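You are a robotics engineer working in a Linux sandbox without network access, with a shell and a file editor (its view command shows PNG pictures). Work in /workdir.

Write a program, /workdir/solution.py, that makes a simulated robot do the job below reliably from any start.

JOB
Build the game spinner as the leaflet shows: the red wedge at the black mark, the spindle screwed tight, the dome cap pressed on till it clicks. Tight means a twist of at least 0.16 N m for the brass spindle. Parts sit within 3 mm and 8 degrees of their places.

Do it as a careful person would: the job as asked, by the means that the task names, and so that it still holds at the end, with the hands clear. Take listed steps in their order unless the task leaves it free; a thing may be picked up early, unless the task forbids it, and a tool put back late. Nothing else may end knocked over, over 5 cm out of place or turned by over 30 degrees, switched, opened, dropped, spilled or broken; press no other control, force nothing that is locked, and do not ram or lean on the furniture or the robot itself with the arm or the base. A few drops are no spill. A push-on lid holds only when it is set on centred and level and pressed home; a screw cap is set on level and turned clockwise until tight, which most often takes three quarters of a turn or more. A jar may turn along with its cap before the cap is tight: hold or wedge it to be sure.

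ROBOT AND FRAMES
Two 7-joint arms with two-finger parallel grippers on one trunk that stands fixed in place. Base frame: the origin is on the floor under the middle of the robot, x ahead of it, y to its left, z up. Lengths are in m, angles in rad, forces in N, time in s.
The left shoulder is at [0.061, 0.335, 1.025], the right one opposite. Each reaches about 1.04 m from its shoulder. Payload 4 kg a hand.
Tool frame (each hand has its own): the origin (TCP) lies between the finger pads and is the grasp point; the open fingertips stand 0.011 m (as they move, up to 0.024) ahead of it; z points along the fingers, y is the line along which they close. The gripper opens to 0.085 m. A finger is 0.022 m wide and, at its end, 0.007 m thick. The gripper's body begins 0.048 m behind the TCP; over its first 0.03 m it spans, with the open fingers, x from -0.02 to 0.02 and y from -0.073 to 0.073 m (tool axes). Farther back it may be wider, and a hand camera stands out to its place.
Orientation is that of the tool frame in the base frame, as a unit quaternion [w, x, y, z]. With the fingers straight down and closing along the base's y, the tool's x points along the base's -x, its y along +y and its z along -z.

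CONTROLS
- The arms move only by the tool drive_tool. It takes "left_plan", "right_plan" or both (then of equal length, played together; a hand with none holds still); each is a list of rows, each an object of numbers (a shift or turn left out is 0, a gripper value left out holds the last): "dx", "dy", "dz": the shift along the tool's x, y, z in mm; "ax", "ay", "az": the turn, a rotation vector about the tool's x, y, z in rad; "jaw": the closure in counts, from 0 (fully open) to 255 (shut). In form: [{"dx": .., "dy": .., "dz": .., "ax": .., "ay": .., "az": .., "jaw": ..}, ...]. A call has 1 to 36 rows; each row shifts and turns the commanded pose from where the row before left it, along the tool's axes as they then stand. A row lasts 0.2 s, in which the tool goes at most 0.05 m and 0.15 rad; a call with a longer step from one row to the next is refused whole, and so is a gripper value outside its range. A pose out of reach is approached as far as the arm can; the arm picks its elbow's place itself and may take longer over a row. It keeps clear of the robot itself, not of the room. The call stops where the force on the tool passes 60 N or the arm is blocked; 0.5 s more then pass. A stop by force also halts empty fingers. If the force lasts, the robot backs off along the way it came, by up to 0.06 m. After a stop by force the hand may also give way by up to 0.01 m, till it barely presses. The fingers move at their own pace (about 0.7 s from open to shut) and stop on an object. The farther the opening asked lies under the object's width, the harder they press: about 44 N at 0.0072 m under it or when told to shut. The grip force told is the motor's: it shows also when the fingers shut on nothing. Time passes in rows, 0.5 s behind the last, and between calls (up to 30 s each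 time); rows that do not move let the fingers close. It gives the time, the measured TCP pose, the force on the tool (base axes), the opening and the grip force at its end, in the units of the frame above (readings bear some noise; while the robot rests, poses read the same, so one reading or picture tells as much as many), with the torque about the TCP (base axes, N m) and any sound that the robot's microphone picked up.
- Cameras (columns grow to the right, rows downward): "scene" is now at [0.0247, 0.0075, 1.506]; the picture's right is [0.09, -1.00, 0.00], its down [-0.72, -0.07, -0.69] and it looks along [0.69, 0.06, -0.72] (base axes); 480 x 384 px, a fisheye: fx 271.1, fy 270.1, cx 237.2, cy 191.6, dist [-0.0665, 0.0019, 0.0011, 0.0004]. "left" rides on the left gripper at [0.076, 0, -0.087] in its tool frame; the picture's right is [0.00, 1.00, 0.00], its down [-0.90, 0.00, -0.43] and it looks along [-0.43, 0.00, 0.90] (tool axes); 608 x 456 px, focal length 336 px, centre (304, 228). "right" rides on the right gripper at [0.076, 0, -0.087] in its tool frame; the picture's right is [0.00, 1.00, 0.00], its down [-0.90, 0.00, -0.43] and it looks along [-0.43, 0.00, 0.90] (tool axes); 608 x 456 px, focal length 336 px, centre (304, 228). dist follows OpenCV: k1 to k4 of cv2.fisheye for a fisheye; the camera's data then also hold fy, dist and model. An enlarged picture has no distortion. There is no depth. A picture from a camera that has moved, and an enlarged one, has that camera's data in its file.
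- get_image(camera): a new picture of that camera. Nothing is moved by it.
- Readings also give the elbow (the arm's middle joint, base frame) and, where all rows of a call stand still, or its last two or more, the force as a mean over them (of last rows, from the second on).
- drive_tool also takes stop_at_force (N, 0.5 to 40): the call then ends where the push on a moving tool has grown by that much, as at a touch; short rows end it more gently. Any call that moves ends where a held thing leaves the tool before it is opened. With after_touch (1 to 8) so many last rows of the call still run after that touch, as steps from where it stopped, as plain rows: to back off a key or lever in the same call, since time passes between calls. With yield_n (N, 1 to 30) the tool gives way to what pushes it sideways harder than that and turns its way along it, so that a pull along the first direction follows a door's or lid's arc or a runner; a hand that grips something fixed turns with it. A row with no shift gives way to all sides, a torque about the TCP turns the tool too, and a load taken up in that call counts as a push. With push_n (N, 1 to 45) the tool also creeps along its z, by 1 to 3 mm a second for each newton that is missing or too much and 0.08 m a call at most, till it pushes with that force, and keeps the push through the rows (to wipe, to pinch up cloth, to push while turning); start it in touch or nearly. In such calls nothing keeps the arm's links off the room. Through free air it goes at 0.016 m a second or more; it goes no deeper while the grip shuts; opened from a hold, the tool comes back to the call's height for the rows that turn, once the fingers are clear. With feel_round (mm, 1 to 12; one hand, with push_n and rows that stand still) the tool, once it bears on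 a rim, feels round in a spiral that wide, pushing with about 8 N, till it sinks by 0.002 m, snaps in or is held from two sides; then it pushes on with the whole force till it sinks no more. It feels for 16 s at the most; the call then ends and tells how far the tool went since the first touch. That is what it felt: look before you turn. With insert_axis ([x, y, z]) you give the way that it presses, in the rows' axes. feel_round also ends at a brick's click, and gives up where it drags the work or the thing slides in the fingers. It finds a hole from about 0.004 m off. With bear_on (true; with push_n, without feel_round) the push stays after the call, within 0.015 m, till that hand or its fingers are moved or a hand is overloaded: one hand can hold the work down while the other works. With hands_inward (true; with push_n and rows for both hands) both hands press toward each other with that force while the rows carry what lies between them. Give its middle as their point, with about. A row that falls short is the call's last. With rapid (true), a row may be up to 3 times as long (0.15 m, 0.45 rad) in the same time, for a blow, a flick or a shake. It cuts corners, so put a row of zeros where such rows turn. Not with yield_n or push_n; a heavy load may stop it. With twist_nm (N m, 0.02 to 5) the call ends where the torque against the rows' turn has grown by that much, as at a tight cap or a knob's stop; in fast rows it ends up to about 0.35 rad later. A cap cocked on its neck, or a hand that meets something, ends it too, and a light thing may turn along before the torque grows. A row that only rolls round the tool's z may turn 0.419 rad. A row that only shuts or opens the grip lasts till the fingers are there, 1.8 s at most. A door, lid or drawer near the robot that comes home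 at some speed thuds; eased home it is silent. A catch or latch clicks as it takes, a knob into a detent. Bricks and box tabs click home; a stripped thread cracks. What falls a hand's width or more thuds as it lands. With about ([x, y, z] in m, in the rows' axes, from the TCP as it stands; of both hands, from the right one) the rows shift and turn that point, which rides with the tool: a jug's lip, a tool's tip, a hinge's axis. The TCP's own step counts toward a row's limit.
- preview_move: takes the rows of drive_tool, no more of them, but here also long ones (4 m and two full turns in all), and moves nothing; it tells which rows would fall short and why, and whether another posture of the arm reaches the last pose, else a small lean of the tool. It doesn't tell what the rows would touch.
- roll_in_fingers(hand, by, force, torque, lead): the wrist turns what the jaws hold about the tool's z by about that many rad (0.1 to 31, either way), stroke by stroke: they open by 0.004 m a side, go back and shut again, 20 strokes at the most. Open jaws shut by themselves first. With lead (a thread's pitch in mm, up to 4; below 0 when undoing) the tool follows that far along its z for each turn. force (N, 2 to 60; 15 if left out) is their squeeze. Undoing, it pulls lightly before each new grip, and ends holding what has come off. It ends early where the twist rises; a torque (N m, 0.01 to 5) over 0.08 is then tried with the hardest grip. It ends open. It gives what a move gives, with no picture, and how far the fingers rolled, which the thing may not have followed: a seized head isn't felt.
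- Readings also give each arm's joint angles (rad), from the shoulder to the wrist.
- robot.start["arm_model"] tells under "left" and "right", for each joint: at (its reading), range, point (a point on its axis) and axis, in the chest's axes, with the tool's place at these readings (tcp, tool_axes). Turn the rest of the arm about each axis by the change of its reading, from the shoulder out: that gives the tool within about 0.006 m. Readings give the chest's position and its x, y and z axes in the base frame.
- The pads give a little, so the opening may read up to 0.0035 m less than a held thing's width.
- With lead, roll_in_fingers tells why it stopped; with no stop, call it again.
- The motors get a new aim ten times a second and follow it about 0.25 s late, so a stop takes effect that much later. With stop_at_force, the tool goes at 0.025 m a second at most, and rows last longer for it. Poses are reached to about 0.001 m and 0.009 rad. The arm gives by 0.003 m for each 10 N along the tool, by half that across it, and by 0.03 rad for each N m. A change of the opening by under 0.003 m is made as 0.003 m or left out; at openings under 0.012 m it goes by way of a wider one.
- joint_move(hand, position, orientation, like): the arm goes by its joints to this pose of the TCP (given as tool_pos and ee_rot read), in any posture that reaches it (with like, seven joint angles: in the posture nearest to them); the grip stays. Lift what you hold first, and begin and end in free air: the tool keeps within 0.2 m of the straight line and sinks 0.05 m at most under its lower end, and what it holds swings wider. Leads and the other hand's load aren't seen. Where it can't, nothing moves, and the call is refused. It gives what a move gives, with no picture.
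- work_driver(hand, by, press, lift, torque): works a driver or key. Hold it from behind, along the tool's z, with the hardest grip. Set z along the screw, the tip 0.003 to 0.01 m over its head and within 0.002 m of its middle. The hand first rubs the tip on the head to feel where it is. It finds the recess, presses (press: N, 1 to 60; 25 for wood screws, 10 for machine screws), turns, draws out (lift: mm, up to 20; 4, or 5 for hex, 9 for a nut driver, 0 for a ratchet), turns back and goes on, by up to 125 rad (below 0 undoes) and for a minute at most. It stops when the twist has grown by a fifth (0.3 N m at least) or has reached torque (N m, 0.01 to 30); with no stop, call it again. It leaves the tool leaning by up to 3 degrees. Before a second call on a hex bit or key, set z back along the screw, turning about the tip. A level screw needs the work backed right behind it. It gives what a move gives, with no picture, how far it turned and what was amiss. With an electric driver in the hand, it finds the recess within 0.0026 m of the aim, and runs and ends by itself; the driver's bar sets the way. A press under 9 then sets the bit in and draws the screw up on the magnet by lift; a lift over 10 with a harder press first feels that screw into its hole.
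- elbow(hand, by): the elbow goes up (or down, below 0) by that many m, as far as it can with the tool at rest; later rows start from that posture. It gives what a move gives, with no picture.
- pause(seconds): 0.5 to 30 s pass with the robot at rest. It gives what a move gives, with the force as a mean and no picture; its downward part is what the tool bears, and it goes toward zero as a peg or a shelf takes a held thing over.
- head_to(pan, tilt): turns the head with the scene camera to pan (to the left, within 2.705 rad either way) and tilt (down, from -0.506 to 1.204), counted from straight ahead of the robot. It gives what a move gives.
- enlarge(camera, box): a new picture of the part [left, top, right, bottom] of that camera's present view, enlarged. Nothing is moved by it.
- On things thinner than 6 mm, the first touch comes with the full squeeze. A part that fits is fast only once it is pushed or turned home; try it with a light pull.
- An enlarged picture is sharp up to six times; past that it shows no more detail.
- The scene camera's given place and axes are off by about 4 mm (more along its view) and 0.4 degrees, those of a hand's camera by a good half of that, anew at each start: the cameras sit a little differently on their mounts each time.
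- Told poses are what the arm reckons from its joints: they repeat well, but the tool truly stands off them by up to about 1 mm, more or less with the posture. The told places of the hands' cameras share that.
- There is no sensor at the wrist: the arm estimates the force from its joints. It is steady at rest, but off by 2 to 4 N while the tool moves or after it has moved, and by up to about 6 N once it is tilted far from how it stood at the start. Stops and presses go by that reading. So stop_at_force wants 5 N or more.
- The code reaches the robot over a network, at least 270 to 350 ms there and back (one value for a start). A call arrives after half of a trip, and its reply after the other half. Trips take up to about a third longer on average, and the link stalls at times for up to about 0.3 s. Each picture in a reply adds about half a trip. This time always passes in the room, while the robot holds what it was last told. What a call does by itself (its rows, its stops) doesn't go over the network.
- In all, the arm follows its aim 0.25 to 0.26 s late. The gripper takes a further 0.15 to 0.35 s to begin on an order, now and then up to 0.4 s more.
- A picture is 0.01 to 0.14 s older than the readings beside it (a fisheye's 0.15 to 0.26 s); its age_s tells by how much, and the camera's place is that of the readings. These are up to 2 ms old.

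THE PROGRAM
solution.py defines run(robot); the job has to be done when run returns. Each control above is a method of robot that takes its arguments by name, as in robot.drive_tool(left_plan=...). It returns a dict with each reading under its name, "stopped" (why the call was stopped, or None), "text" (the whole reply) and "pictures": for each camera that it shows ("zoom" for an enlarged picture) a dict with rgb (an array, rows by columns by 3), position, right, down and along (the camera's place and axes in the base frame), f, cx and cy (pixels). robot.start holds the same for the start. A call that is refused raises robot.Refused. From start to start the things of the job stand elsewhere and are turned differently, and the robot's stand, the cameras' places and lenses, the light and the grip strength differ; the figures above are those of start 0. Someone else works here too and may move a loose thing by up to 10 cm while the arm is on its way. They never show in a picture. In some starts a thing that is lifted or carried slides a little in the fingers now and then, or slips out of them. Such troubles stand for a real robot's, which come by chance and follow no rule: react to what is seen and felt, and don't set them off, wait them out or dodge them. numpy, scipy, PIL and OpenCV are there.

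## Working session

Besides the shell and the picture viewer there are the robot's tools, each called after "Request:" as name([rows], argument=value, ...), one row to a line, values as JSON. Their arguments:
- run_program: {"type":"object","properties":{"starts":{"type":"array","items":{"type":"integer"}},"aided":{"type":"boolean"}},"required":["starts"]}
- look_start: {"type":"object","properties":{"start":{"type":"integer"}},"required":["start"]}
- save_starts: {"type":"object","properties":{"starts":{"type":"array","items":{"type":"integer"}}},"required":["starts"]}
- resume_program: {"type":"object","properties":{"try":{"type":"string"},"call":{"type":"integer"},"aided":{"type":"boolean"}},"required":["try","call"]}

Start 0 reads:
time: 0.0
left_tool_pos: [0.4736, 0.4157, 1.0949]
left_ee_rot: [0.0, 0.0, 1.0, 0.002]
left_ft_force: [0.0, 0.0, 0.0]
left_wrist_torque: [0.0, 0.0, 0.0]
left_opening: 0.0851
left_grasp_force: 0.0
left_joint angles: [0.22, 0.279, 0.588, 1.41, -0.152, 1.497, -2.782]
left_elbow: [0.1779, 0.3102, 1.428]
right_tool_pos: [0.3757, -0.0193, 1.1023]
right_ee_rot: [0.0, 0.001, 1.0, 0.0]
right_ft_force: [0.0, 0.0, 0.0]
right_wrist_torque: [0.0, 0.0, 0.0]
right_opening: 0.0851
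right_grasp_force: 0.1
right_joint angles: [0.78, 0.311, 0.009, 1.302, -0.002, 1.529, 2.368]
right_elbow: [0.155, -0.2431, 1.4251]
chest position: [-0.0, 0.0001, 1.0249]
chest axes: [[1.0, -0.0002, 0.0], [0.0002, 1.0, 0.0], [0.0, 0.0, 1.0]]
head pan, tilt: [0.094, 0.81]
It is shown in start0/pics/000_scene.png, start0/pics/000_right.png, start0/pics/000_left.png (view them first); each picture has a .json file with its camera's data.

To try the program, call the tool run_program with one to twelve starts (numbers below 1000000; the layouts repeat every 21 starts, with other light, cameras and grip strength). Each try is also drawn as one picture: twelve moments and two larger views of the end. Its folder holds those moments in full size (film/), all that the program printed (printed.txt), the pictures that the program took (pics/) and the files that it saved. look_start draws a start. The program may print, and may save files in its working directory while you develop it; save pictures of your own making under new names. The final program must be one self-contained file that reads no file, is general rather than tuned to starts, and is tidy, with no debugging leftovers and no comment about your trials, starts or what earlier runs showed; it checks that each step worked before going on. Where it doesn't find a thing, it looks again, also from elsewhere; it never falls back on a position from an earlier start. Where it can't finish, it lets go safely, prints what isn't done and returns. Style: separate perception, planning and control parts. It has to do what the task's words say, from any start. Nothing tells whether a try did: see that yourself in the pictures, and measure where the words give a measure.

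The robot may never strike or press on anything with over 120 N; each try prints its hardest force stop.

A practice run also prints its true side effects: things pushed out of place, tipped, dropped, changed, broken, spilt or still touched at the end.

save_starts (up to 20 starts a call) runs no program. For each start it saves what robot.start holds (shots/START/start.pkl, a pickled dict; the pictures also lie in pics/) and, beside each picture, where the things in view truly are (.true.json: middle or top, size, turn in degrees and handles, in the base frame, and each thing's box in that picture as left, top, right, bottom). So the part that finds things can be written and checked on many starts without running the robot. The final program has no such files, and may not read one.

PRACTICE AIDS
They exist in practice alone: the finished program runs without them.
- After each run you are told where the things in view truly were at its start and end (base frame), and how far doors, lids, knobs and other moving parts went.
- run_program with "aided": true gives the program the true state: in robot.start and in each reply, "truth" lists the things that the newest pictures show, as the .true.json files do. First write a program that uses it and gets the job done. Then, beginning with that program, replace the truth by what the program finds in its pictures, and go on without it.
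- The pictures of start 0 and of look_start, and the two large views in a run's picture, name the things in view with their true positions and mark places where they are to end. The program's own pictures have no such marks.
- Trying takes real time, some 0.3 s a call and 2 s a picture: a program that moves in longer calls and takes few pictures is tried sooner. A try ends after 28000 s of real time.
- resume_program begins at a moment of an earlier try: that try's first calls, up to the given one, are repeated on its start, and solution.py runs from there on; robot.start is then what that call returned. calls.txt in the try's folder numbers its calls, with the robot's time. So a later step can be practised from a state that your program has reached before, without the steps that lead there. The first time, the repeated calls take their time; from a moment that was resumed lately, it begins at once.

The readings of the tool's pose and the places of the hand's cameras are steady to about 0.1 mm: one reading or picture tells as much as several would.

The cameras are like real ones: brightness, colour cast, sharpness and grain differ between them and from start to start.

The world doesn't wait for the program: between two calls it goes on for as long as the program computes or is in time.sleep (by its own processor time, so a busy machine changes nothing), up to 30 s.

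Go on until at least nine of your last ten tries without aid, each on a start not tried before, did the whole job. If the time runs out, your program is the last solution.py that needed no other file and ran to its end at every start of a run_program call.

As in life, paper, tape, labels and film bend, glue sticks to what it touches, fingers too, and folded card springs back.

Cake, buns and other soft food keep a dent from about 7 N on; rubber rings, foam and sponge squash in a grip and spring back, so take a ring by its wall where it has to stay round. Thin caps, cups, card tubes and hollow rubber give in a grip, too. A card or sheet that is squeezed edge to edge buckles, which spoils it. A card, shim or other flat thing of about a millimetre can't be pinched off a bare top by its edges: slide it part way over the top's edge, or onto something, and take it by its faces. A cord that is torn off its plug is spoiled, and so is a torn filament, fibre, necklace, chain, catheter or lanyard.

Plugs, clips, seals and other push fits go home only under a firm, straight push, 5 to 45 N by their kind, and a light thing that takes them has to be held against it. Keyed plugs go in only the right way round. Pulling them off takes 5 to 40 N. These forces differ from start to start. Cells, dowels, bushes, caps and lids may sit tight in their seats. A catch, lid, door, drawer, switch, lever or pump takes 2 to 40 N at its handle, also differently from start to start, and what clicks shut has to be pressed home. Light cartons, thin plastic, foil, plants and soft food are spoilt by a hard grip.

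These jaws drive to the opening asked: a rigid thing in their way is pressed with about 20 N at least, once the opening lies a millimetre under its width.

```bash
cd /workdir; ls -laR . | head -50; cat start0/pics/*.json; nproc; free -g; python3 -c "import cv2, scipy, numpy; print(cv2.__version__, scipy.__version__, numpy.__version__)"
```

```text
.:
total 16
drwxr-xr-x  4 agent agent 4096 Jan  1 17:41 .
drwxr-xr-x 22 root  root  4096 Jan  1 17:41 ..
drwxr-xr-x  2 agent agent 4096 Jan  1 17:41 pics
drwxr-xr-x  3 agent agent 4096 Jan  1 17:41 start0

./pics:
total 8
drwxr-xr-x 2 agent agent 4096 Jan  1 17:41 .
drwxr-xr-x 4 agent agent 4096 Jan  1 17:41 ..

./start0:
total 12
drwxr-xr-x 3 agent agent 4096 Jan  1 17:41 .
drwxr-xr-x 4 agent agent 4096 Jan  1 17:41 ..
drwxr-xr-x 2 agent agent 4096 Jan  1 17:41 pics

./start0/pics:
total 1124
drwxr-xr-x 2 agent agent   4096 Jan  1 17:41 .
drwxr-xr-x 3 agent agent   4096 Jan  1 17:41 ..
-rw-r--r-- 1 agent agent    190 Jan  1  1970 000_left.json
-rw-r--r-- 1 agent agent 385635 Jan  1  1970 000_left.png
-rw-r--r-- 1 agent agent    198 Jan  1  1970 000_right.json
-rw-r--r-- 1 agent agent 394875 Jan  1  1970 000_right.png
-rw-r--r-- 1 agent agent    273 Jan  1  1970 000_scene.json
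-rw-r--r-- 1 agent agent 342303 Jan  1  1970 000_scene.png
{"position": [0.3975, 0.4155, 1.1813], "right": [0.0003, 1.0, 0.0023], "down": [0.9028, -0.0012, 0.43], "along": [0.43, 0.002, -0.9028], "f": 336.1, "cx": 304.0, "cy": 228.0, "age_s": 0.056}{"position": [0.3006, -0.0195, 1.1895], "right": [0.0016, 1.0, -0.0008], "down": [0.9032, -0.0011, 0.4293], "along": [0.4293, -0.0013, -0.9032], "f": 336.1, "cx": 304.0, "cy": 228.0, "age_s": 0.031}{"position": [0.0247, 0.0075, 1.506], "right": [0.0931, -0.9957, 0.0], "down": [-0.7208, -0.0674, -0.6899], "along": [0.6869, 0.0642, -0.7239], "f": 271.1, "cx": 237.2, "cy": 191.6, "fy": 270.1, "dist": [-0.0665, 0.0019, 0.0011, 0.0004], "model": "fisheye", "age_s": 0.185}2
               total        used        free      shared  buff/cache   available
Mem:               3           0           3           0           0           3
Swap:              0           0           0
4.12.0 1.16.1 2.3.5
```

View /workdir/start0/pics/000_scene.png

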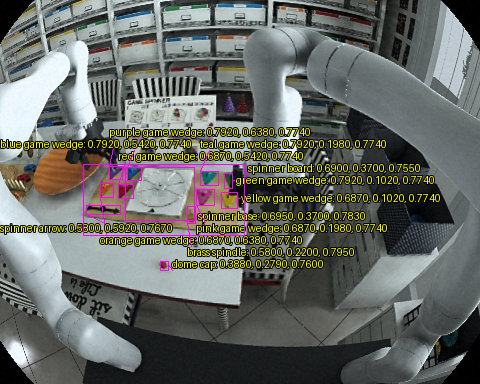

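View /workdir/start0/pics/000_right.png

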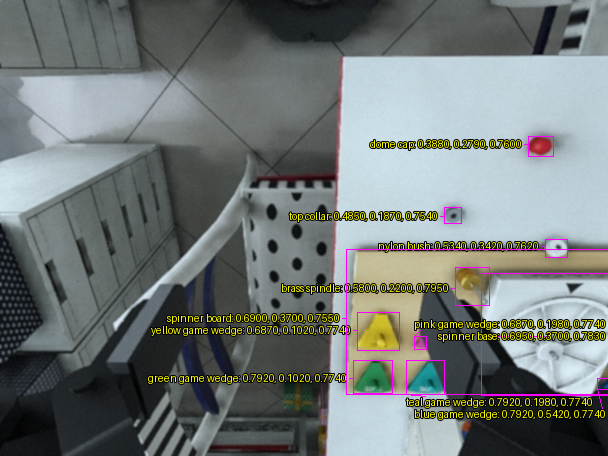

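View /workdir/start0/pics/000_left.png

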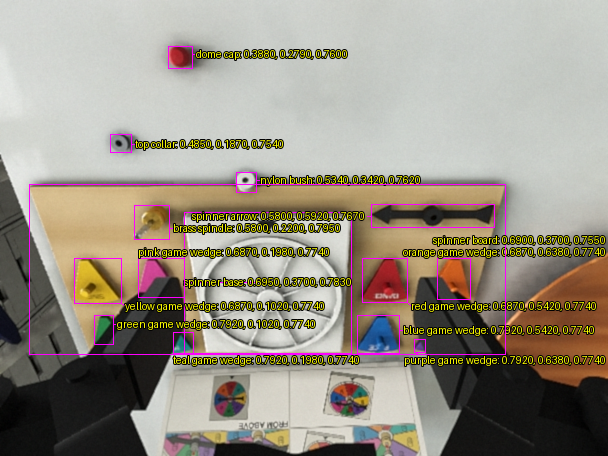

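Request:
save_starts(starts=[0,1,2,3,4,5,6,7,8,9,10,11,12,13,14,15,16,17,18,19])

```text
shots/0: start.pkl, pics/000_scene.true.json, pics/000_right.true.json, pics/000_left.true.json
shots/1: start.pkl, pics/000_scene.true.json, pics/000_right.true.json, pics/000_left.true.json
shots/2: start.pkl, pics/000_scene.true.json, pics/000_right.true.json, pics/000_left.true.json
shots/3: start.pkl, pics/000_scene.true.json, pics/000_right.true.json, pics/000_left.true.json
shots/4: start.pkl, pics/000_scene.true.json, pics/000_right.true.json, pics/000_left.true.json
shots/5: start.pkl, pics/000_scene.true.json, pics/000_right.true.json, pics/000_left.true.json
shots/6: start.pkl, pics/000_scene.true.json, pics/000_right.true.json, pics/000_left.true.json
shots/7: start.pkl, pics/000_scene.true.json, pics/000_right.true.json, pics/000_left.true.json
shots/8: start.pkl, pics/000_scene.true.json, pics/000_right.true.json, pics/000_left.true.json
shots/9: start.pkl, pics/000_scene.true.json, pics/000_right.true.json, pics/000_left.true.json
shots/10: start.pkl, pics/000_scene.true.json, pics/000_right.true.json, pics/000_left.true.json
shots/11: start.pkl, pics/000_scene.true.json, pics/000_right.true.json, pics/000_left.true.json
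shots/12: start.pkl, pics/000_scene.true.json, pics/000_right.true.json, pics/000_left.true.json
shots/13: start.pkl, pics/000_scene.true.json, pics/000_right.true.json, pics/000_left.true.json
shots/14: start.pkl, pics/000_scene.true.json, pics/000_right.true.json, pics/000_left.true.json
shots/15: start.pkl, pics/000_scene.true.json, pics/000_right.true.json, pics/000_left.true.json
shots/16: start.pkl, pics/000_scene.true.json, pics/000_right.true.json, pics/000_left.true.json
shots/17: start.pkl, pics/000_scene.true.json, pics/000_right.true.json, pics/000_left.true.json
shots/18: start.pkl, pics/000_scene.true.json, pics/000_right.true.json, pics/000_left.true.json
shots/19: start.pkl, pics/000_scene.true.json, pics/000_right.true.json, pics/000_left.true.json
```

```bash
cd /workdir; ls -R shots | head -40; cat shots/0/pics/*.true.json | head -c 9000
```

```text
shots:
0
1
10
11
12
13
14
15
16
17
18
19
2
3
4
5
6
7
8
9

shots/0:
pics
start.pkl

shots/0/pics:
000_left.json
000_left.png
000_left.true.json
000_right.json
000_right.png
000_right.true.json
000_scene.json
000_scene.png
000_scene.true.json

shots/1:
pics
start.pkl
{"time_s": 0.0, "things": [{"name": "spinner base", "centre": [0.695, 0.37, 0.783], "size": [0.22, 0.24, 0.044], "yaw": -90.0, "tilt": 0, "foot_top_z": [0.761, 0.805], "box": [184, 212, 351, 353]}, {"name": "red game wedge", "centre": [0.687, 0.542, 0.774], "size": [0.07, 0.075, 0.027], "yaw": -90.0, "tilt": 0, "foot_top_z": [0.761, 0.788], "box": [362, 258, 407, 302]}, {"name": "teal game wedge", "centre": [0.792, 0.198, 0.774], "size": [0.07, 0.075, 0.027], "yaw": -90.0, "tilt": 0, "foot_top_z": [0.761, 0.788], "box": [173, 332, 193, 353]}, {"name": "yellow game wedge", "centre": [0.687, 0.102, 0.774], "size": [0.07, 0.075, 0.027], "yaw": -90.0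, "tilt": 0, "foot_top_z": [0.761, 0.788], "box": [74, 258, 121, 303]}, {"name": "purple game wedge", "centre": [0.792, 0.638, 0.774], "size": [0.07, 0.075, 0.027], "yaw": -90.0, "tilt": 0, "foot_top_z": [0.761, 0.788], "box": [414, 339, 425, 352]}, {"name": "green game wedge", "centre": [0.792, 0.102, 0.774], "size": [0.07, 0.075, 0.027], "yaw": -90.0, "tilt": 0, "foot_top_z": [0.761, 0.788], "box": [94, 315, 113, 344]}, {"name": "pink game wedge", "centre": [0.687, 0.198, 0.774], "size": [0.07, 0.075, 0.027], "yaw": -90.0, "tilt": 0, "foot_top_z": [0.761, 0.788], "box": [138, 258, 184, 297]}, {"name": "blue game wedge", "centre": [0.792, 0.542, 0.774], "size": [0.07, 0.075, 0.027], "yaw": -90.0, "tilt": 0, "foot_top_z": [0.761, 0.788], "box": [357, 315, 399, 353]}, {"name": "orange game wedge", "centre": [0.687, 0.638, 0.774], "size": [0.07, 0.075, 0.027], "yaw": -90.0, "tilt": 0, "foot_top_z": [0.761, 0.788], "box": [437, 258, 470, 299]}, {"name": "nylon bush", "centre": [0.534, 0.342, 0.762], "size": [0.024, 0.023, 0.01], "yaw": -178.0, "tilt": 44, "foot_top_z": [0.75, 0.774], "box": [236, 172, 256, 192]}, {"name": "spinner arrow", "centre": [0.58, 0.592, 0.767], "size": [0.164, 0.03, 0.013], "yaw": -90.0, "tilt": 0, "foot_top_z": [0.761, 0.774], "box": [371, 204, 494, 227]}, {"name": "top collar", "centre": [0.485, 0.187, 0.754], "size": [0.021, 0.02, 0.009], "yaw": 148.0, "tilt": 0, "foot_top_z": [0.75, 0.759], "box": [110, 134, 131, 152]}, {"name": "brass spindle", "centre": [0.58, 0.22, 0.795], "size": [0.027, 0.027, 0.068], "yaw": -90.0, "tilt": 0, "foot_top_z": [0.761, 0.829], "box": [134, 205, 169, 239]}, {"name": "dome cap", "centre": [0.388, 0.279, 0.76], "size": [0.022, 0.022, 0.021], "yaw": 130.0, "tilt": 0, "foot_top_z": [0.75, 0.771], "box": [168, 46, 192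, 68]}, {"name": "spinner board", "centre": [0.69, 0.37, 0.755], "size": [0.63, 0.3, 0.011], "yaw": -90.0, "tilt": 0, "foot_top_z": [0.75, 0.761], "box": [29, 184, 505, 354]}]}{"time_s": 0.0, "things": [{"name": "spinner base", "centre": [0.695, 0.37, 0.783], "size": [0.22, 0.24, 0.044], "yaw": -90.0, "tilt": 0, "foot_top_z": [0.761, 0.805], "box": [481, 273, 608, 395]}, {"name": "red game wedge", "centre": [0.687, 0.542, 0.774], "size": [0.07, 0.075, 0.027], "yaw": -90.0, "tilt": 0, "foot_top_z": [0.761, 0.788]}, {"name": "teal game wedge", "centre": [0.792, 0.198, 0.774], "size": [0.07, 0.075, 0.027], "yaw": -90.0, "tilt": 0, "foot_top_z": [0.761, 0.788], "box": [406, 360, 444, 394]}, {"name": "yellow game wedge", "centre": [0.687, 0.102, 0.774], "size": [0.07, 0.075, 0.027], "yaw": -90.0, "tilt": 0, "foot_top_z": [0.761, 0.788], "box": [357, 312, 399, 350]}, {"name": "purple game wedge", "centre": [0.792, 0.638, 0.774], "size": [0.07, 0.075, 0.027], "yaw": -90.0, "tilt": 0, "foot_top_z": [0.761, 0.788]}, {"name": "green game wedge", "centre": [0.792, 0.102, 0.774], "size": [0.07, 0.075, 0.027], "yaw": -90.0, "tilt": 0, "foot_top_z": [0.761, 0.788], "box": [353, 360, 392, 393]}, {"name": "pink game wedge", "centre": [0.687, 0.198, 0.774], "size": [0.07, 0.075, 0.027], "yaw": -90.0, "tilt": 0, "foot_top_z": [0.761, 0.788], "box": [414, 336, 426, 349]}, {"name": "blue game wedge", "centre": [0.792, 0.542, 0.774], "size": [0.07, 0.075, 0.027], "yaw": -90.0, "tilt": 0, "foot_top_z": [0.761, 0.788], "box": [597, 378, 608, 389]}, {"name": "orange game wedge", "centre": [0.687, 0.638, 0.774], "size": [0.07, 0.075, 0.027], "yaw": -90.0, "tilt": 0, "foot_top_z": [0.761, 0.788]}, {"name": "nylon bush", "centre": [0.534, 0.342, 0.762], "size": [0.024, 0.023, 0.01], "yaw": -178.0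, "tilt": 44, "foot_top_z": [0.75, 0.774], "box": [545, 239, 567, 257]}, {"name": "spinner arrow", "centre": [0.58, 0.592, 0.767], "size": [0.164, 0.03, 0.013], "yaw": -90.0, "tilt": 0, "foot_top_z": [0.761, 0.774]}, {"name": "top collar", "centre": [0.485, 0.187, 0.754], "size": [0.021, 0.02, 0.009], "yaw": 148.0, "tilt": 0, "foot_top_z": [0.75, 0.759], "box": [444, 207, 461, 223]}, {"name": "brass spindle", "centre": [0.58, 0.22, 0.795], "size": [0.027, 0.027, 0.068], "yaw": -90.0, "tilt": 0, "foot_top_z": [0.761, 0.829], "box": [455, 267, 489, 305]}, {"name": "dome cap", "centre": [0.388, 0.279, 0.76], "size": [0.022, 0.022, 0.021], "yaw": 130.0, "tilt": 0, "foot_top_z": [0.75, 0.771], "box": [528, 136, 553, 156]}, {"name": "spinner board", "centre": [0.69, 0.37, 0.755], "size": [0.63, 0.3, 0.011], "yaw": -90.0, "tilt": 0, "foot_top_z": [0.75, 0.761], "box": [346, 249, 608, 394]}]}{"time_s": 0.0, "things": [{"name": "spinner base", "centre": [0.695, 0.37, 0.783], "size": [0.22, 0.24, 0.044], "yaw": -90.0, "tilt": 0, "foot_top_z": [0.761, 0.805], "box": [125, 167, 194, 220]}, {"name": "red game wedge", "centre": [0.687, 0.542, 0.774], "size": [0.07, 0.075, 0.027], "yaw": -90.0, "tilt": 0, "foot_top_z": [0.761, 0.788], "box": [118, 184, 133, 198]}, {"name": "teal game wedge", "centre": [0.792, 0.198, 0.774], "size": [0.07, 0.075, 0.027], "yaw": -90.0, "tilt": 0, "foot_top_z": [0.761, 0.788], "box": [200, 171, 218, 185]}, {"name": "yellow game wedge", "centre": [0.687, 0.102, 0.774], "size": [0.07, 0.075, 0.027], "yaw": -90.0, "tilt": 0, "foot_top_z": [0.761, 0.788], "box": [221, 192, 237, 208]}, {"name": "purple game wedge", "centre": [0.792, 0.638, 0.774], "size": [0.07, 0.075, 0.027], "yaw": -90.0, "tilt": 0, "foot_top_z": [0.761, 0.788], "box": [109, 166, 122, 179]},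 {"name": "green game wedge", "centre": [0.792, 0.102, 0.774], "size": [0.07, 0.075, 0.027], "yaw": -90.0, "tilt": 0, "foot_top_z": [0.761, 0.788], "box": [224, 173, 232, 188]}, {"name": "pink game wedge", "centre": [0.687, 0.198, 0.774], "size": [0.07, 0.075, 0.027], "yaw": -90.0, "tilt": 0, "foot_top_z": [0.761, 0.788], "box": [196, 189, 214, 205]}, {"name": "blue game wedge", "centre": [0.792, 0.542, 0.774], "size": [0.07, 0.075, 0.027], "yaw": -90.0, "tilt": 0, "foot_top_z": [0.761, 0.788], "box": [127, 167, 141, 180]}, {"name": "orange game wedge", "centre": [0.687, 0.638, 0.774], "size": [0.07, 0.075, 0.027], "yaw": -90.0, "tilt": 0, "foot_top_z": [0.761, 0.788], "box": [100, 183, 113, 197]}, {"name": "nylon bush", "centre": [0.534, 0.342, 0.762], "size": [0.024, 0.023, 0.01], "yaw": -178.0, "tilt": 44, "foot_top_z": [0.75, 0.774]}, {"name": "spinner arrow", "centre": [0.58, 0.592, 0.767], "size": [0.164, 0.03, 0.013], "yaw": -90.0, "tilt": 0, "foot_top_z": [0.761, 0.774], "box": [86, 205, 120, 214]}, {"name": "top collar", "centre": [0.485, 0.187, 0.754], "size": [0.021, 0.02, 0.009], "yaw": 148.0, "tilt": 0, "foot_top_z": [0.75, 0.759]}, {"name": "brass spindle", "centre": [0.58, 0.22, 0.795], "size": [0.027, 0.027, 0.068], "yaw": -90.0, "tilt": 0, "foot_top_z": [0.761, 0.829], "box": [187, 206, 195, 223]}, {"name": "dome cap", "centre": [0.388, 0.279, 0.76], "size": [0.022, 0.022, 0.021], "yaw": 130.0, "tilt": 0, "foot_top_z": [0.75, 0.771], "box": [160, 261, 168, 270]}, {"name": "spinner board", "centre": [0.69, 0.37, 0.755], "size": [0.63, 0.3, 0.011], "yaw": -90.0, "tilt": 0, "foot_top_z": [0.75, 0.761], "box": [83, 164, 244, 235]}]}
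```

```bash
cd /workdir; cat > tools_dump.py <<'E'
import json,glob,pickle
for s in range(20):
    th={}
    for f in glob.glob(f'shots/{s}/pics/*.true.json'):
        for t in json.load(open(f))['things']: th[t['name']]=t
    st=pickle.load(open(f'shots/{s}/start.pkl','rb'))
    print('---',s,'L',st['left_tool_pos'],'R',st['right_tool_pos'],'head',st.get('head pan, tilt'), st['chest position'])
    for n in sorted(th):
        t=th[n]; print('   %-18s'%n,t['centre'],t['size'],t['yaw'],t['tilt'],t['foot_top_z'])
E
python3 tools_dump.py | head -150; python3 -c "
import pickle
st=pickle.load(open('shots/0/start.pkl','rb'))
for k,v in st.items():
    if k!='pictures': print(repr(k),v)
print({k:list(v) for k,v in st['pictures'].items()})
"
```

```text
--- 0 L [0.4736, 0.4157, 1.0949] R [0.3757, -0.0193, 1.1023] head [0.094, 0.81] [-0.0, 0.0001, 1.0249]
   blue game wedge    [0.792, 0.542, 0.774] [0.07, 0.075, 0.027] -90.0 0 [0.761, 0.788]
   brass spindle      [0.58, 0.22, 0.795] [0.027, 0.027, 0.068] -90.0 0 [0.761, 0.829]
   dome cap           [0.388, 0.279, 0.76] [0.022, 0.022, 0.021] 130.0 0 [0.75, 0.771]
   green game wedge   [0.792, 0.102, 0.774] [0.07, 0.075, 0.027] -90.0 0 [0.761, 0.788]
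   nylon bush         [0.534, 0.342, 0.762] [0.024, 0.023, 0.01] -178.0 44 [0.75, 0.774]
   orange game wedge  [0.687, 0.638, 0.774] [0.07, 0.075, 0.027] -90.0 0 [0.761, 0.788]
   pink game wedge    [0.687, 0.198, 0.774] [0.07, 0.075, 0.027] -90.0 0 [0.761, 0.788]
   purple game wedge  [0.792, 0.638, 0.774] [0.07, 0.075, 0.027] -90.0 0 [0.761, 0.788]
   red game wedge     [0.687, 0.542, 0.774] [0.07, 0.075, 0.027] -90.0 0 [0.761, 0.788]
   spinner arrow      [0.58, 0.592, 0.767] [0.164, 0.03, 0.013] -90.0 0 [0.761, 0.774]
   spinner base       [0.695, 0.37, 0.783] [0.22, 0.24, 0.044] -90.0 0 [0.761, 0.805]
   spinner board      [0.69, 0.37, 0.755] [0.63, 0.3, 0.011] -90.0 0 [0.75, 0.761]
   teal game wedge    [0.792, 0.198, 0.774] [0.07, 0.075, 0.027] -90.0 0 [0.761, 0.788]
   top collar         [0.485, 0.187, 0.754] [0.021, 0.02, 0.009] 148.0 0 [0.75, 0.759]
   yellow game wedge  [0.687, 0.102, 0.774] [0.07, 0.075, 0.027] -90.0 0 [0.761, 0.788]
--- 1 L [0.4252, 0.5734, 1.1123] R [0.3749, 0.027, 1.0814] head [0.482, 0.883] [0.0001, 0.0001, 1.0249]
   blue game wedge    [0.692, 0.542, 0.774] [0.07, 0.075, 0.027] -90.0 0 [0.761, 0.788]
   brass spindle      [0.322, 0.399, 0.763] [0.027, 0.027, 0.068] -158.0 90 [0.75, 0.777]
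   dome cap           [0.33, 0.266, 0.76] [0.022, 0.022, 0.021] -139.0 0 [0.75, 0.771]
   green game wedge   [0.692, 0.102, 0.774] [0.07, 0.075, 0.027] -90.0 0 [0.761, 0.788]
   nylon bush         [0.408, 0.431, 0.755] [0.024, 0.023, 0.01] 105.0 0 [0.75, 0.76]
   orange game wedge  [0.587, 0.638, 0.774] [0.07, 0.075, 0.027] -90.0 0 [0.761, 0.788]
   pink game wedge    [0.587, 0.198, 0.774] [0.07, 0.075, 0.027] -90.0 0 [0.761, 0.788]
   purple game wedge  [0.692, 0.638, 0.774] [0.07, 0.075, 0.027] -90.0 0 [0.761, 0.788]
   red game wedge     [0.587, 0.542, 0.774] [0.07, 0.075, 0.027] -90.0 0 [0.761, 0.788]
   spinner arrow      [0.48, 0.592, 0.767] [0.164, 0.03, 0.013] -90.0 0 [0.761, 0.774]
   spinner base       [0.595, 0.37, 0.783] [0.22, 0.24, 0.044] -90.0 0 [0.761, 0.805]
   spinner board      [0.59, 0.37, 0.755] [0.63, 0.3, 0.011] -90.0 0 [0.75, 0.761]
   teal game wedge    [0.692, 0.198, 0.774] [0.07, 0.075, 0.027] -90.0 0 [0.761, 0.788]
   top collar         [0.291, 0.363, 0.754] [0.021, 0.02, 0.009] 122.0 0 [0.75, 0.759]
   yellow game wedge  [0.587, 0.102, 0.774] [0.07, 0.075, 0.027] -90.0 0 [0.761, 0.788]
--- 2 L [0.4302, 0.5265, 1.1078] R [0.5089, -0.4861, 1.092] head [0.246, 0.888] [0.0, -0.0001, 1.0247]
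   blue game wedge    [0.757, 0.531, 0.774] [0.07, 0.075, 0.027] -90.0 0 [0.761, 0.788]
   brass spindle      [0.444, 0.259, 0.763] [0.027, 0.027, 0.068] -1.0 90 [0.75, 0.777]
   dome cap           [0.439, 0.204, 0.76] [0.022, 0.022, 0.021] -38.0 0 [0.75, 0.771]
   green game wedge   [0.757, 0.091, 0.774] [0.07, 0.075, 0.027] -90.0 0 [0.761, 0.788]
   nylon bush         [0.434, 0.307, 0.755] [0.024, 0.023, 0.01] -159.0 0 [0.75, 0.76]
   orange game wedge  [0.652, 0.627, 0.774] [0.07, 0.075, 0.027] -90.0 0 [0.761, 0.788]
   pink game wedge    [0.652, 0.187, 0.774] [0.07, 0.075, 0.027] -90.0 0 [0.761, 0.788]
   purple game wedge  [0.757, 0.627, 0.774] [0.07, 0.075, 0.027] -90.0 0 [0.761, 0.788]
   red game wedge     [0.615, 0.538, 0.774] [0.07, 0.075, 0.027] -97.0 0 [0.761, 0.788]
   spinner arrow      [0.545, 0.581, 0.767] [0.164, 0.03, 0.013] -90.0 0 [0.761, 0.774]
   spinner base       [0.66, 0.359, 0.783] [0.22, 0.24, 0.044] -90.0 0 [0.761, 0.805]
   spinner board      [0.655, 0.359, 0.755] [0.63, 0.3, 0.011] -90.0 0 [0.75, 0.761]
   teal game wedge    [0.757, 0.187, 0.774] [0.07, 0.075, 0.027] -90.0 0 [0.761, 0.788]
   top collar         [0.546, 0.114, 0.765] [0.021, 0.02, 0.009] -90.0 0 [0.761, 0.77]
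   yellow game wedge  [0.652, 0.091, 0.774] [0.07, 0.075, 0.027] -90.0 0 [0.761, 0.788]
--- 3 L [0.4487, 0.438, 1.0968] R [0.3763, -0.0136, 1.0725] head [0.393, 1.03] [-0.0002, -0.0001, 1.0247]
   blue game wedge    [0.742, 0.542, 0.774] [0.07, 0.075, 0.027] -90.0 0 [0.761, 0.788]
   brass spindle      [0.445, 0.19, 0.763] [0.027, 0.027, 0.068] 79.0 90 [0.75, 0.777]
   dome cap           [0.372, 0.199, 0.76] [0.022, 0.022, 0.021] 103.0 0 [0.75, 0.771]
   green game wedge   [0.742, 0.102, 0.774] [0.07, 0.075, 0.027] -90.0 0 [0.761, 0.788]
   nylon bush         [0.428, 0.309, 0.755] [0.024, 0.023, 0.01] 38.0 0 [0.75, 0.76]
   orange game wedge  [0.637, 0.638, 0.774] [0.07, 0.075, 0.027] -90.0 0 [0.761, 0.788]
   pink game wedge    [0.637, 0.198, 0.774] [0.07, 0.075, 0.027] -90.0 0 [0.761, 0.788]
   purple game wedge  [0.728, 0.635, 0.774] [0.07, 0.075, 0.027] -171.0 0 [0.761, 0.788]
   red game wedge     [0.637, 0.542, 0.774] [0.07, 0.075, 0.027] -90.0 0 [0.761, 0.788]
   spinner arrow      [0.53, 0.592, 0.767] [0.164, 0.03, 0.013] -90.0 0 [0.761, 0.774]
   spinner base       [0.645, 0.37, 0.783] [0.22, 0.24, 0.044] -90.0 0 [0.761, 0.805]
   spinner board      [0.64, 0.37, 0.755] [0.63, 0.3, 0.011] -90.0 0 [0.75, 0.761]
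   teal game wedge    [0.742, 0.198, 0.774] [0.07, 0.075, 0.027] -90.0 0 [0.761, 0.788]
   top collar         [0.402, 0.254, 0.754] [0.021, 0.02, 0.009] 85.0 0 [0.75, 0.759]
   yellow game wedge  [0.637, 0.102, 0.774] [0.07, 0.075, 0.027] -90.0 0 [0.761, 0.788]
--- 4 L [0.4535, 0.4333, 1.034] R [0.3748, 0.0337, 1.0564] head [0.63, 0.892] [0.0001, 0.0, 1.0247]
   blue game wedge    [0.714, 0.533, 0.774] [0.07, 0.075, 0.027] -91.0 0 [0.761, 0.788]
   brass spindle      [0.421, 0.258, 0.763] [0.027, 0.027, 0.068] 164.0 90 [0.75, 0.777]
   dome cap           [0.278, 0.206, 0.76] [0.022, 0.022, 0.021] 131.0 0 [0.75, 0.771]
   green game wedge   [0.707, 0.093, 0.774] [0.07, 0.075, 0.027] -91.0 0 [0.761, 0.788]
   nylon bush         [0.385, 0.336, 0.755] [0.024, 0.023, 0.01] 10.0 0 [0.75, 0.76]
   orange game wedge  [0.61, 0.631, 0.774] [0.07, 0.075, 0.027] -91.0 0 [0.761, 0.788]
   pink game wedge    [0.603, 0.191, 0.774] [0.07, 0.075, 0.027] -91.0 0 [0.761, 0.788]
   purple game wedge  [0.715, 0.629, 0.774] [0.07, 0.075, 0.027] -91.0 0 [0.761, 0.788]
   red game wedge     [0.581, 0.544, 0.774] [0.07, 0.075, 0.027] -87.0 0 [0.761, 0.788]
   spinner arrow      [0.503, 0.586, 0.767] [0.164, 0.03, 0.013] -91.0 0 [0.761, 0.774]
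   spinner base       [0.614, 0.363, 0.783] [0.22, 0.24, 0.044] -91.0 0 [0.761, 0.805]
   spinner board      [0.609, 0.363, 0.755] [0.63, 0.3, 0.011] -91.0 0 [0.75, 0.761]
   teal game wedge    [0.708, 0.189, 0.774] [0.07, 0.075, 0.027] -91.0 0 [0.761, 0.788]
   top collar         [0.325, 0.228, 0.754] [0.021, 0.02, 0.009] 177.0 0 [0.75, 0.759]
   yellow game wedge  [0.602, 0.095, 0.774] [0.07, 0.075, 0.027] -91.0 0 [0.761, 0.788]
--- 5 L [0.5001, 0.5028, 1.0109] R [0.3743, -0.0311, 1.0465] head [0.731, 0.972] [0.0001, 0.0001, 1.0248]
   blue game wedge    [0.742, 0.542, 0.774] [0.07, 0.075, 0.027] -90.0 0 [0.761, 0.788]
   brass spindle      [0.437, 0.144, 0.763] [0.027, 0.027, 0.068] 87.0 90 [0.75, 0.777]
   dome cap           [0.53, 0.079, 0.771] [0.022, 0.022, 0.021] -90.0 0 [0.761, 0.782]
   green game wedge   [0.742, 0.102, 0.774] [0.07, 0.075, 0.027] -90.0 0 [0.761, 0.788]
   nylon bush         [0.452, 0.37, 0.755] [0.024, 0.023, 0.01] 149.0 0 [0.75, 0.76]
   orange game wedge  [0.637, 0.638, 0.774] [0.07, 0.075, 0.027] -90.0 0 [0.761, 0.788]
   pink game wedge    [0.637, 0.198, 0.774] [0.07, 0.075, 0.027] -90.0 0 [0.761, 0.788]
   purple game wedge  [0.742, 0.638, 0.774] [0.07, 0.075, 0.027] -90.0 0 [0.761, 0.788]
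   red game wedge     [0.637, 0.542, 0.774] [0.07, 0.075, 0.027] -90.0 0 [0.761, 0.788]
   spinner arrow      [0.53, 0.592, 0.767] [0.164, 0.03, 0.013] -90.0 0 [0.761, 0.774]
   spinner base       [0.645, 0.37, 0.783] [0.22, 0.24, 0.044] -90.0 0 [0.761, 0.805]
   spinner board      [0.64, 0.37, 0.755] [0.63, 0.3, 0.011] -90.0 0 [0.75, 0.761]
   teal game wedge    [0.742, 0.198, 0.774] [0.07, 0.075, 0.027] -90.0 0 [0.761, 0.788]
   top collar         [0.421, 0.306, 0.754] [0.021, 0.02, 0.009] -170.0 0 [0.75, 0.759]
   yellow game wedge  [0.637, 0.102, 0.774] [0.07, 0.075, 0.027] -90.0 0 [0.761, 0.788]
--- 6 L [0.3956, 0.463, 1.111] R [0.3731, -0.0494, 1.0489] head [0.487, 0.897] [0.0002, 0.0, 1.0249]
   blue game wedge    [0.76, 0.53, 0.774] [0.07, 0.075, 0.027] -91.0 0 [0.761, 0.788]
   brass spindle      [0.471, 0.275, 0.763] [0.027, 0.027, 0.068] 133.0 90 [0.75, 0.777]
   dome cap           [0.543, 0.069, 0.771] [0.022, 0.022, 0.021] -91.0 0 [0.761, 0.782]
   green game wedge   [0.755, 0.09, 0.774] [0.07, 0.075, 0.027] -91.0 0 [0.761, 0.788]
   nylon bush         [0.421, 0.085, 0.755] [0.024, 0.023, 0.01] 14.0 0 [0.75, 0.76]
   orange game wedge  [0.656, 0.627, 0.774] [0.07, 0.075, 0.027] -91.0 0 [0.761, 0.788]
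   pink game wedge    [0.651, 0.187, 0.774] [0.07, 0.075, 0.027] -91.0 0 [0.761, 0.788]
   purple game wedge  [0.761, 0.626, 0.774] [0.07, 0.075, 0.027] -91.0 0 [0.761, 0.788]
   red game wedge     [0.655, 0.531, 0.774] [0.07, 0.075, 0.027] -91.0 0 [0.761, 0.788]
   spinner arrow      [0.548, 0.582, 0.767] [0.164, 0.03, 0.013] -91.0 0 [0.761, 0.774]
   spinner base       [0.661, 0.359, 0.783] [0.22, 0.24, 0.044] -91.0 0 [0.761, 0.805]
   teal game wedge    [0.756, 0.186, 0.774] [0.07, 0.075, 0.027] -91.0 0 [0.761, 0.788]
   top collar         [0.543, 0.115, 0.765] [0.021, 0.02, 0.009] -91.0 0 [0.761, 0.77]
   yellow game wedge  [0.65, 0.091, 0.774] [0.07, 0.075, 0.027] -91.0 0 [0.761, 0.788]
--- 7 L [0.5395, 0.4734, 1.0118] R [0.3748, 0.0336, 1.0828] head [0.822, 1.056] [-0.0, 0.0, 1.0247]
   blue game wedge    [0.763, 0.534, 0.774] [0.07, 0.075, 0.027] -91.0 0 [0.761, 0.788]
   brass spindle      [0.449, 0.213, 0.763] [0.027, 0.027, 0.068] -126.0 90 [0.75, 0.777]
   dome cap           [0.379, 0.101, 0.76] [0.022, 0.022, 0.021] 3.0 0 [0.75, 0.771]
   green game wedge   [0.752, 0.094, 0.774] [0.07, 0.075, 0.027] -91.0 0 [0.761, 0.788]
   nylon bush         [0.512, 0.338, 0.766] [0.024, 0.023, 0.01] 40.0 0 [0.761, 0.771]
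   orange game wedge  [0.661, 0.633, 0.774] [0.07, 0.075, 0.027] -91.0 0 [0.761, 0.788]
   pink game wedge    [0.649, 0.193, 0.774] [0.07, 0.075, 0.027] -91.0 0 [0.761, 0.788]
   purple game wedge  [0.766, 0.63, 0.774] [0.07, 0.075, 0.027] -91.0 0 [0.761, 0.788]
   red game wedge     [0.658, 0.537, 0.774] [0.07, 0.075, 0.027] -91.0 0 [0.761, 0.788]
   spinner arrow      [0.552, 0.589, 0.767] [0.164, 0.03, 0.013] -91.0 0 [0.761, 0.774]
   spinner base       [0.662, 0.365, 0.783] [0.22, 0.24, 0.044] -91.0 0 [0.761, 0.805]
   spinner board      [0.657, 0.365, 0.755] [0.63, 0.3, 0.011] -91.0 0 [0.75, 0.761]
   spinner leaflet    [0.934, 0.37, 0.883] [0.42, 0.193, 0.265] -90.0 0 [0.75, 1.015]
   teal game wedge    [0.754, 0.19, 0.774] [0.07, 0.075, 0.027] -91.0 0 [0.761, 0.788]
   top collar         [0.435, 0.378, 0.754] [0.021, 0.02, 0.009] 13.0 0 [0.75, 0.759]
   yellow game wedge  [0.647, 0.097, 0.774] [0.07, 0.075, 0.027] -91.0 0 [0.761, 0.788]
--- 8 L [0.4259, 0.4608, 1.0963] R [0.3759, -0.0095, 1.0659] head [0.782, 0.637] [0.0001, -0.0, 1.0247]
   blue game wedge    [0.77, 0.529, 0.774] [0.07, 0.075, 0.027] -91.0 0 [0.761, 0.788]
   brass spindle      [0.483, 0.183, 0.763] [0.027, 0.027, 0.068] -53.0 90 [0.75, 0.777]
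   dome cap           [0.355, 0.159, 0.76] [0.022, 0.022, 0.021] -28.0 0 [0.75, 0.771]
   green game wedge   [0.762, 0.089, 0.774] [0.07, 0.075, 0.027] -91.0 0 [0.761, 0.788]
   nylon bush         [0.508, 0.313, 0.762] [0.024, 0.023, 0.01] 144.0 44 [0.747, 0.776]
   orange game wedge  [0.667, 0.627, 0.774] [0.07, 0.075, 0.027] -91.0 0 [0.761, 0.788]
   pink game wedge    [0.659, 0.187, 0.774] [0.07, 0.075, 0.027] -91.0 0 [0.761, 0.788]
   purple game wedge  [0.771, 0.625, 0.774] [0.07, 0.075, 0.027] -91.0 0 [0.761, 0.788]
   red game wedge     [0.665, 0.531, 0.774] [0.07, 0.075, 0.027] -91.0 0 [0.761, 0.788]
   spinner arrow      [0.559, 0.583, 0.767] [0.164, 0.03, 0.013] -91.0 0 [0.761, 0.774]
   spinner base       [0.67, 0.359, 0.783] [0.22, 0.24, 0.044] -91.0 0 [0.761, 0.805]
   spinner board      [0.665, 0.359, 0.755] [0.63, 0.3, 0.011] -91.0 0 [0.75, 0.761]
   teal game wedge    [0.764, 0.185, 0.774] [0.07, 0.075, 0.027] -91.0 0 [0.761, 0.788]
   top collar         [0.457, 0.138, 0.754] [0.021, 0.02, 0.009] 100.0 0 [0.75, 0.759]
   yellow game wedge  [0.657, 0.091, 0.774] [0.07, 0.075, 0.027] -91.0 0 [0.761, 0.788]
--- 9 L [0.4359, 0.4502, 1.1017] R [0.3727, 0.0528, 1.0428] head [0.674, 1.049] [-0.0002, -0.0, 1.0249]
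   blue game wedge    [0.707, 0.545, 0.774] [0.07, 0.075, 0.027] -70.0 0 [0.761, 0.788]
   brass spindle      [0.419, 0.316, 0.763] [0.027, 0.027, 0.068] 60.0 90 [0.75, 0.777]
   dome cap           [0.358, 0.244, 0.76] [0.022, 0.022, 0.021] 36.0 0 [0.75, 0.771]
   green game wedge   [0.692, 0.102, 0.774] [0.07, 0.075, 0.027] -90.0 0 [0.761, 0.788]
   nylon bush         [0.391, 0.194, 0.755] [0.024, 0.023, 0.01] -102.0 0 [0.75, 0.76]
'stopped' None
'text' time: 0.0
left_tool_pos: [0.4736, 0.4157, 1.0949]
left_ee_rot: [0.0, 0.0, 1.0, 0.002]
left_ft_force: [0.0, 0.0, 0.0]
left_wrist_torque: [0.0, 0.0, 0.0]
left_opening: 0.0851
left_grasp_force: 0.0
left_joint angles: [0.22, 0.279, 0.588, 1.41, -0.152, 1.497, -2.782]
left_elbow: [0.1779, 0.3102, 1.428]
right_tool_pos: [0.3757, -0.0193, 1.1023]
right_ee_rot: [0.0, 0.001, 1.0, 0.0]
right_ft_force: [0.0, 0.0, 0.0]
right_wrist_torque: [0.0, 0.0, 0.0]
right_opening: 0.0851
right_grasp_force: 0.1
right_joint angles: [0.78, 0.311, 0.009, 1.302, -0.002, 1.529, 2.368]
right_elbow: [0.155, -0.2431, 1.4251]
chest position: [-0.0, 0.0001, 1.0249]
chest axes: [[1.0, -0.0002, 0.0], [0.0002, 1.0, 0.0], [0.0, 0.0, 1.0]]
head pan, tilt: [0.094, 0.81]
'time' 0.0
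'left_tool_pos' [0.4736, 0.4157, 1.0949]
'left_ee_rot' [0.0, 0.0, 1.0, 0.002]
'left_ft_force' [0.0, 0.0, 0.0]
'left_wrist_torque' [0.0, 0.0, 0.0]
'left_opening' 0.0851
'left_grasp_force' 0.0
'left_joint angles' [0.22, 0.279, 0.588, 1.41, -0.152, 1.497, -2.782]
'left_elbow' [0.1779, 0.3102, 1.428]
'right_tool_pos' [0.3757, -0.0193, 1.1023]
'right_ee_rot' [0.0, 0.001, 1.0, 0.0]
'right_ft_force' [0.0, 0.0, 0.0]
'right_wrist_torque' [0.0, 0.0, 0.0]
'right_opening' 0.0851
'right_grasp_force' 0.1
'right_joint angles' [0.78, 0.311, 0.009, 1.302, -0.002, 1.529, 2.368]
'right_elbow' [0.155, -0.2431, 1.4251]
'chest position' [-0.0, 0.0001, 1.0249]
'chest axes' [[1.0, -0.0002, 0.0], [0.0002, 1.0, 0.0], [0.0, 0.0, 1.0]]
'head pan, tilt' [0.094, 0.81]
'arm_model' {'left': {'at': [0.21974, 0.2789, 0.58783, 1.4104, -0.15115, 1.49679, -2.78136], 'range': [[-3.05433, 3.05433], [-2.19911, 2.19911], [-3.05433, 3.05433], [0.03491, 2.53073], [-3.05433, 3.05433], [-2.04204, 2.04204], [-3.05433, 3.05433]], 'point': [[0.06, 0.33, -0.1284], [0.0612, 0.3352, 0.0], [0.1191, 0.3288, 0.2022], [0.1778, 0.3103, 0.4035], [0.3744, 0.3778, 0.3874], [0.4733, 0.415, 0.3797], [0.4734, 0.4153, 0.2123]], 'axis': [[0.0, 0.0, -1.0], [0.218, 0.9759, 0.0], [0.2687, -0.06, 0.9613], [-0.3389, 0.9284, 0.1527], [0.933, 0.3525, -0.0726], [-0.3533, 0.9355, 0.0025], [0.0003, 0.0028, -1.0]], 'slides': [False, False, False, False, False, False, False], 'tcp': [0.4735, 0.4157, 0.0702], 'tool_axes': [[-1.0, -0.0007, -0.0003], [-0.0007, 1.0, 0.0028], [0.0003, 0.0028, -1.0]]}, 'right': {'at': [0.77964, 0.31154, 0.0082, 1.30149, -0.00244, 1.52891, 2.36911], 'range': [[-3.05433, 3.05433], [-2.19911, 2.19911], [-3.05433, 3.05433], [0.03491, 2.53073], [-3.05433, 3.05433], [-2.04204, 2.04204], [-3.05433, 3.05433]], 'point': [[0.06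, -0.33, -0.1284], [0.0638, -0.3338, 0.0], [0.1141, -0.293, 0.2003], [0.1555, -0.2431, 0.4005], [0.3003, -0.0933, 0.3917], [0.376, -0.0194, 0.3872], [0.3759, -0.0193, 0.2198]], 'axis': [[0.0, 0.0, 1.0], [-0.7031, 0.7111, 0.0], [-0.2179, -0.2155, -0.9519], [-0.6975, 0.7166, -0.0025], [-0.716, -0.6968, 0.0422], [-0.6974, 0.7167, 0.0], [0.0002, 0.0002, 1.0]], 'slides': [False, False, False, False, False, False, False], 'tcp': [0.3759, -0.0193, 0.0777], 'tool_axes': [[-1.0, 0.0007, 0.0002], [0.0007, 1.0, -0.0002], [-0.0002, -0.0002, -1.0]]}}
{'scene': ['position', 'right', 'down', 'along', 'f', 'cx', 'cy', 'fy', 'dist', 'model', 'age_s', 'rgb'], 'right': ['position', 'right', 'down', 'along', 'f', 'cx', 'cy', 'age_s', 'rgb'], 'left': ['position', 'right', 'down', 'along', 'f', 'cx', 'cy', 'age_s', 'rgb']}Traceback (most recent call last):
  File "/workdir/tools_dump.py", line 9, in <module>
    t=th[n]; print('   %-18s'%n,t['centre'],t['size'],t['yaw'],t['tilt'],t['foot_top_z'])
             ~~~~~^^^^^^^^^^^^^^^^^^^^^^^^^^^^^^^^^^^^^^^^^^^^^^^^^^^^^^^^^^^^^^^^^^^^^^^
BrokenPipeError: [Errno 32] Broken pipe
```

Request:
save_starts(starts=[20,21,22,23,24,25,26,27,28,29,30,31,32,33,34,35,36,37,38,39])

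```text
shots/20: start.pkl, pics/000_scene.true.json, pics/000_right.true.json, pics/000_left.true.json
shots/21: start.pkl, pics/000_scene.true.json, pics/000_right.true.json, pics/000_left.true.json
shots/22: start.pkl, pics/000_scene.true.json, pics/000_right.true.json, pics/000_left.true.json
shots/23: start.pkl, pics/000_scene.true.json, pics/000_right.true.json, pics/000_left.true.json
shots/24: start.pkl, pics/000_scene.true.json, pics/000_right.true.json, pics/000_left.true.json
shots/25: start.pkl, pics/000_scene.true.json, pics/000_right.true.json, pics/000_left.true.json
shots/26: start.pkl, pics/000_scene.true.json, pics/000_right.true.json, pics/000_left.true.json
shots/27: start.pkl, pics/000_scene.true.json, pics/000_right.true.json, pics/000_left.true.json
shots/28: start.pkl, pics/000_scene.true.json, pics/000_right.true.json, pics/000_left.true.json
shots/29: start.pkl, pics/000_scene.true.json, pics/000_right.true.json, pics/000_left.true.json
shots/30: start.pkl, pics/000_scene.true.json, pics/000_right.true.json, pics/000_left.true.json
shots/31: start.pkl, pics/000_scene.true.json, pics/000_right.true.json, pics/000_left.true.json
shots/32: start.pkl, pics/000_scene.true.json, pics/000_right.true.json, pics/000_left.true.json
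shots/33: start.pkl, pics/000_scene.true.json, pics/000_right.true.json, pics/000_left.true.json
shots/34: start.pkl, pics/000_scene.true.json, pics/000_right.true.json, pics/000_left.true.json
shots/35: start.pkl, pics/000_scene.true.json, pics/000_right.true.json, pics/000_left.true.json
shots/36: start.pkl, pics/000_scene.true.json, pics/000_right.true.json, pics/000_left.true.json
shots/37: start.pkl, pics/000_scene.true.json, pics/000_right.true.json, pics/000_left.true.json
shots/38: start.pkl, pics/000_scene.true.json, pics/000_right.true.json, pics/000_left.true.json
shots/39: start.pkl, pics/000_scene.true.json, pics/000_right.true.json, pics/000_left.true.json
```

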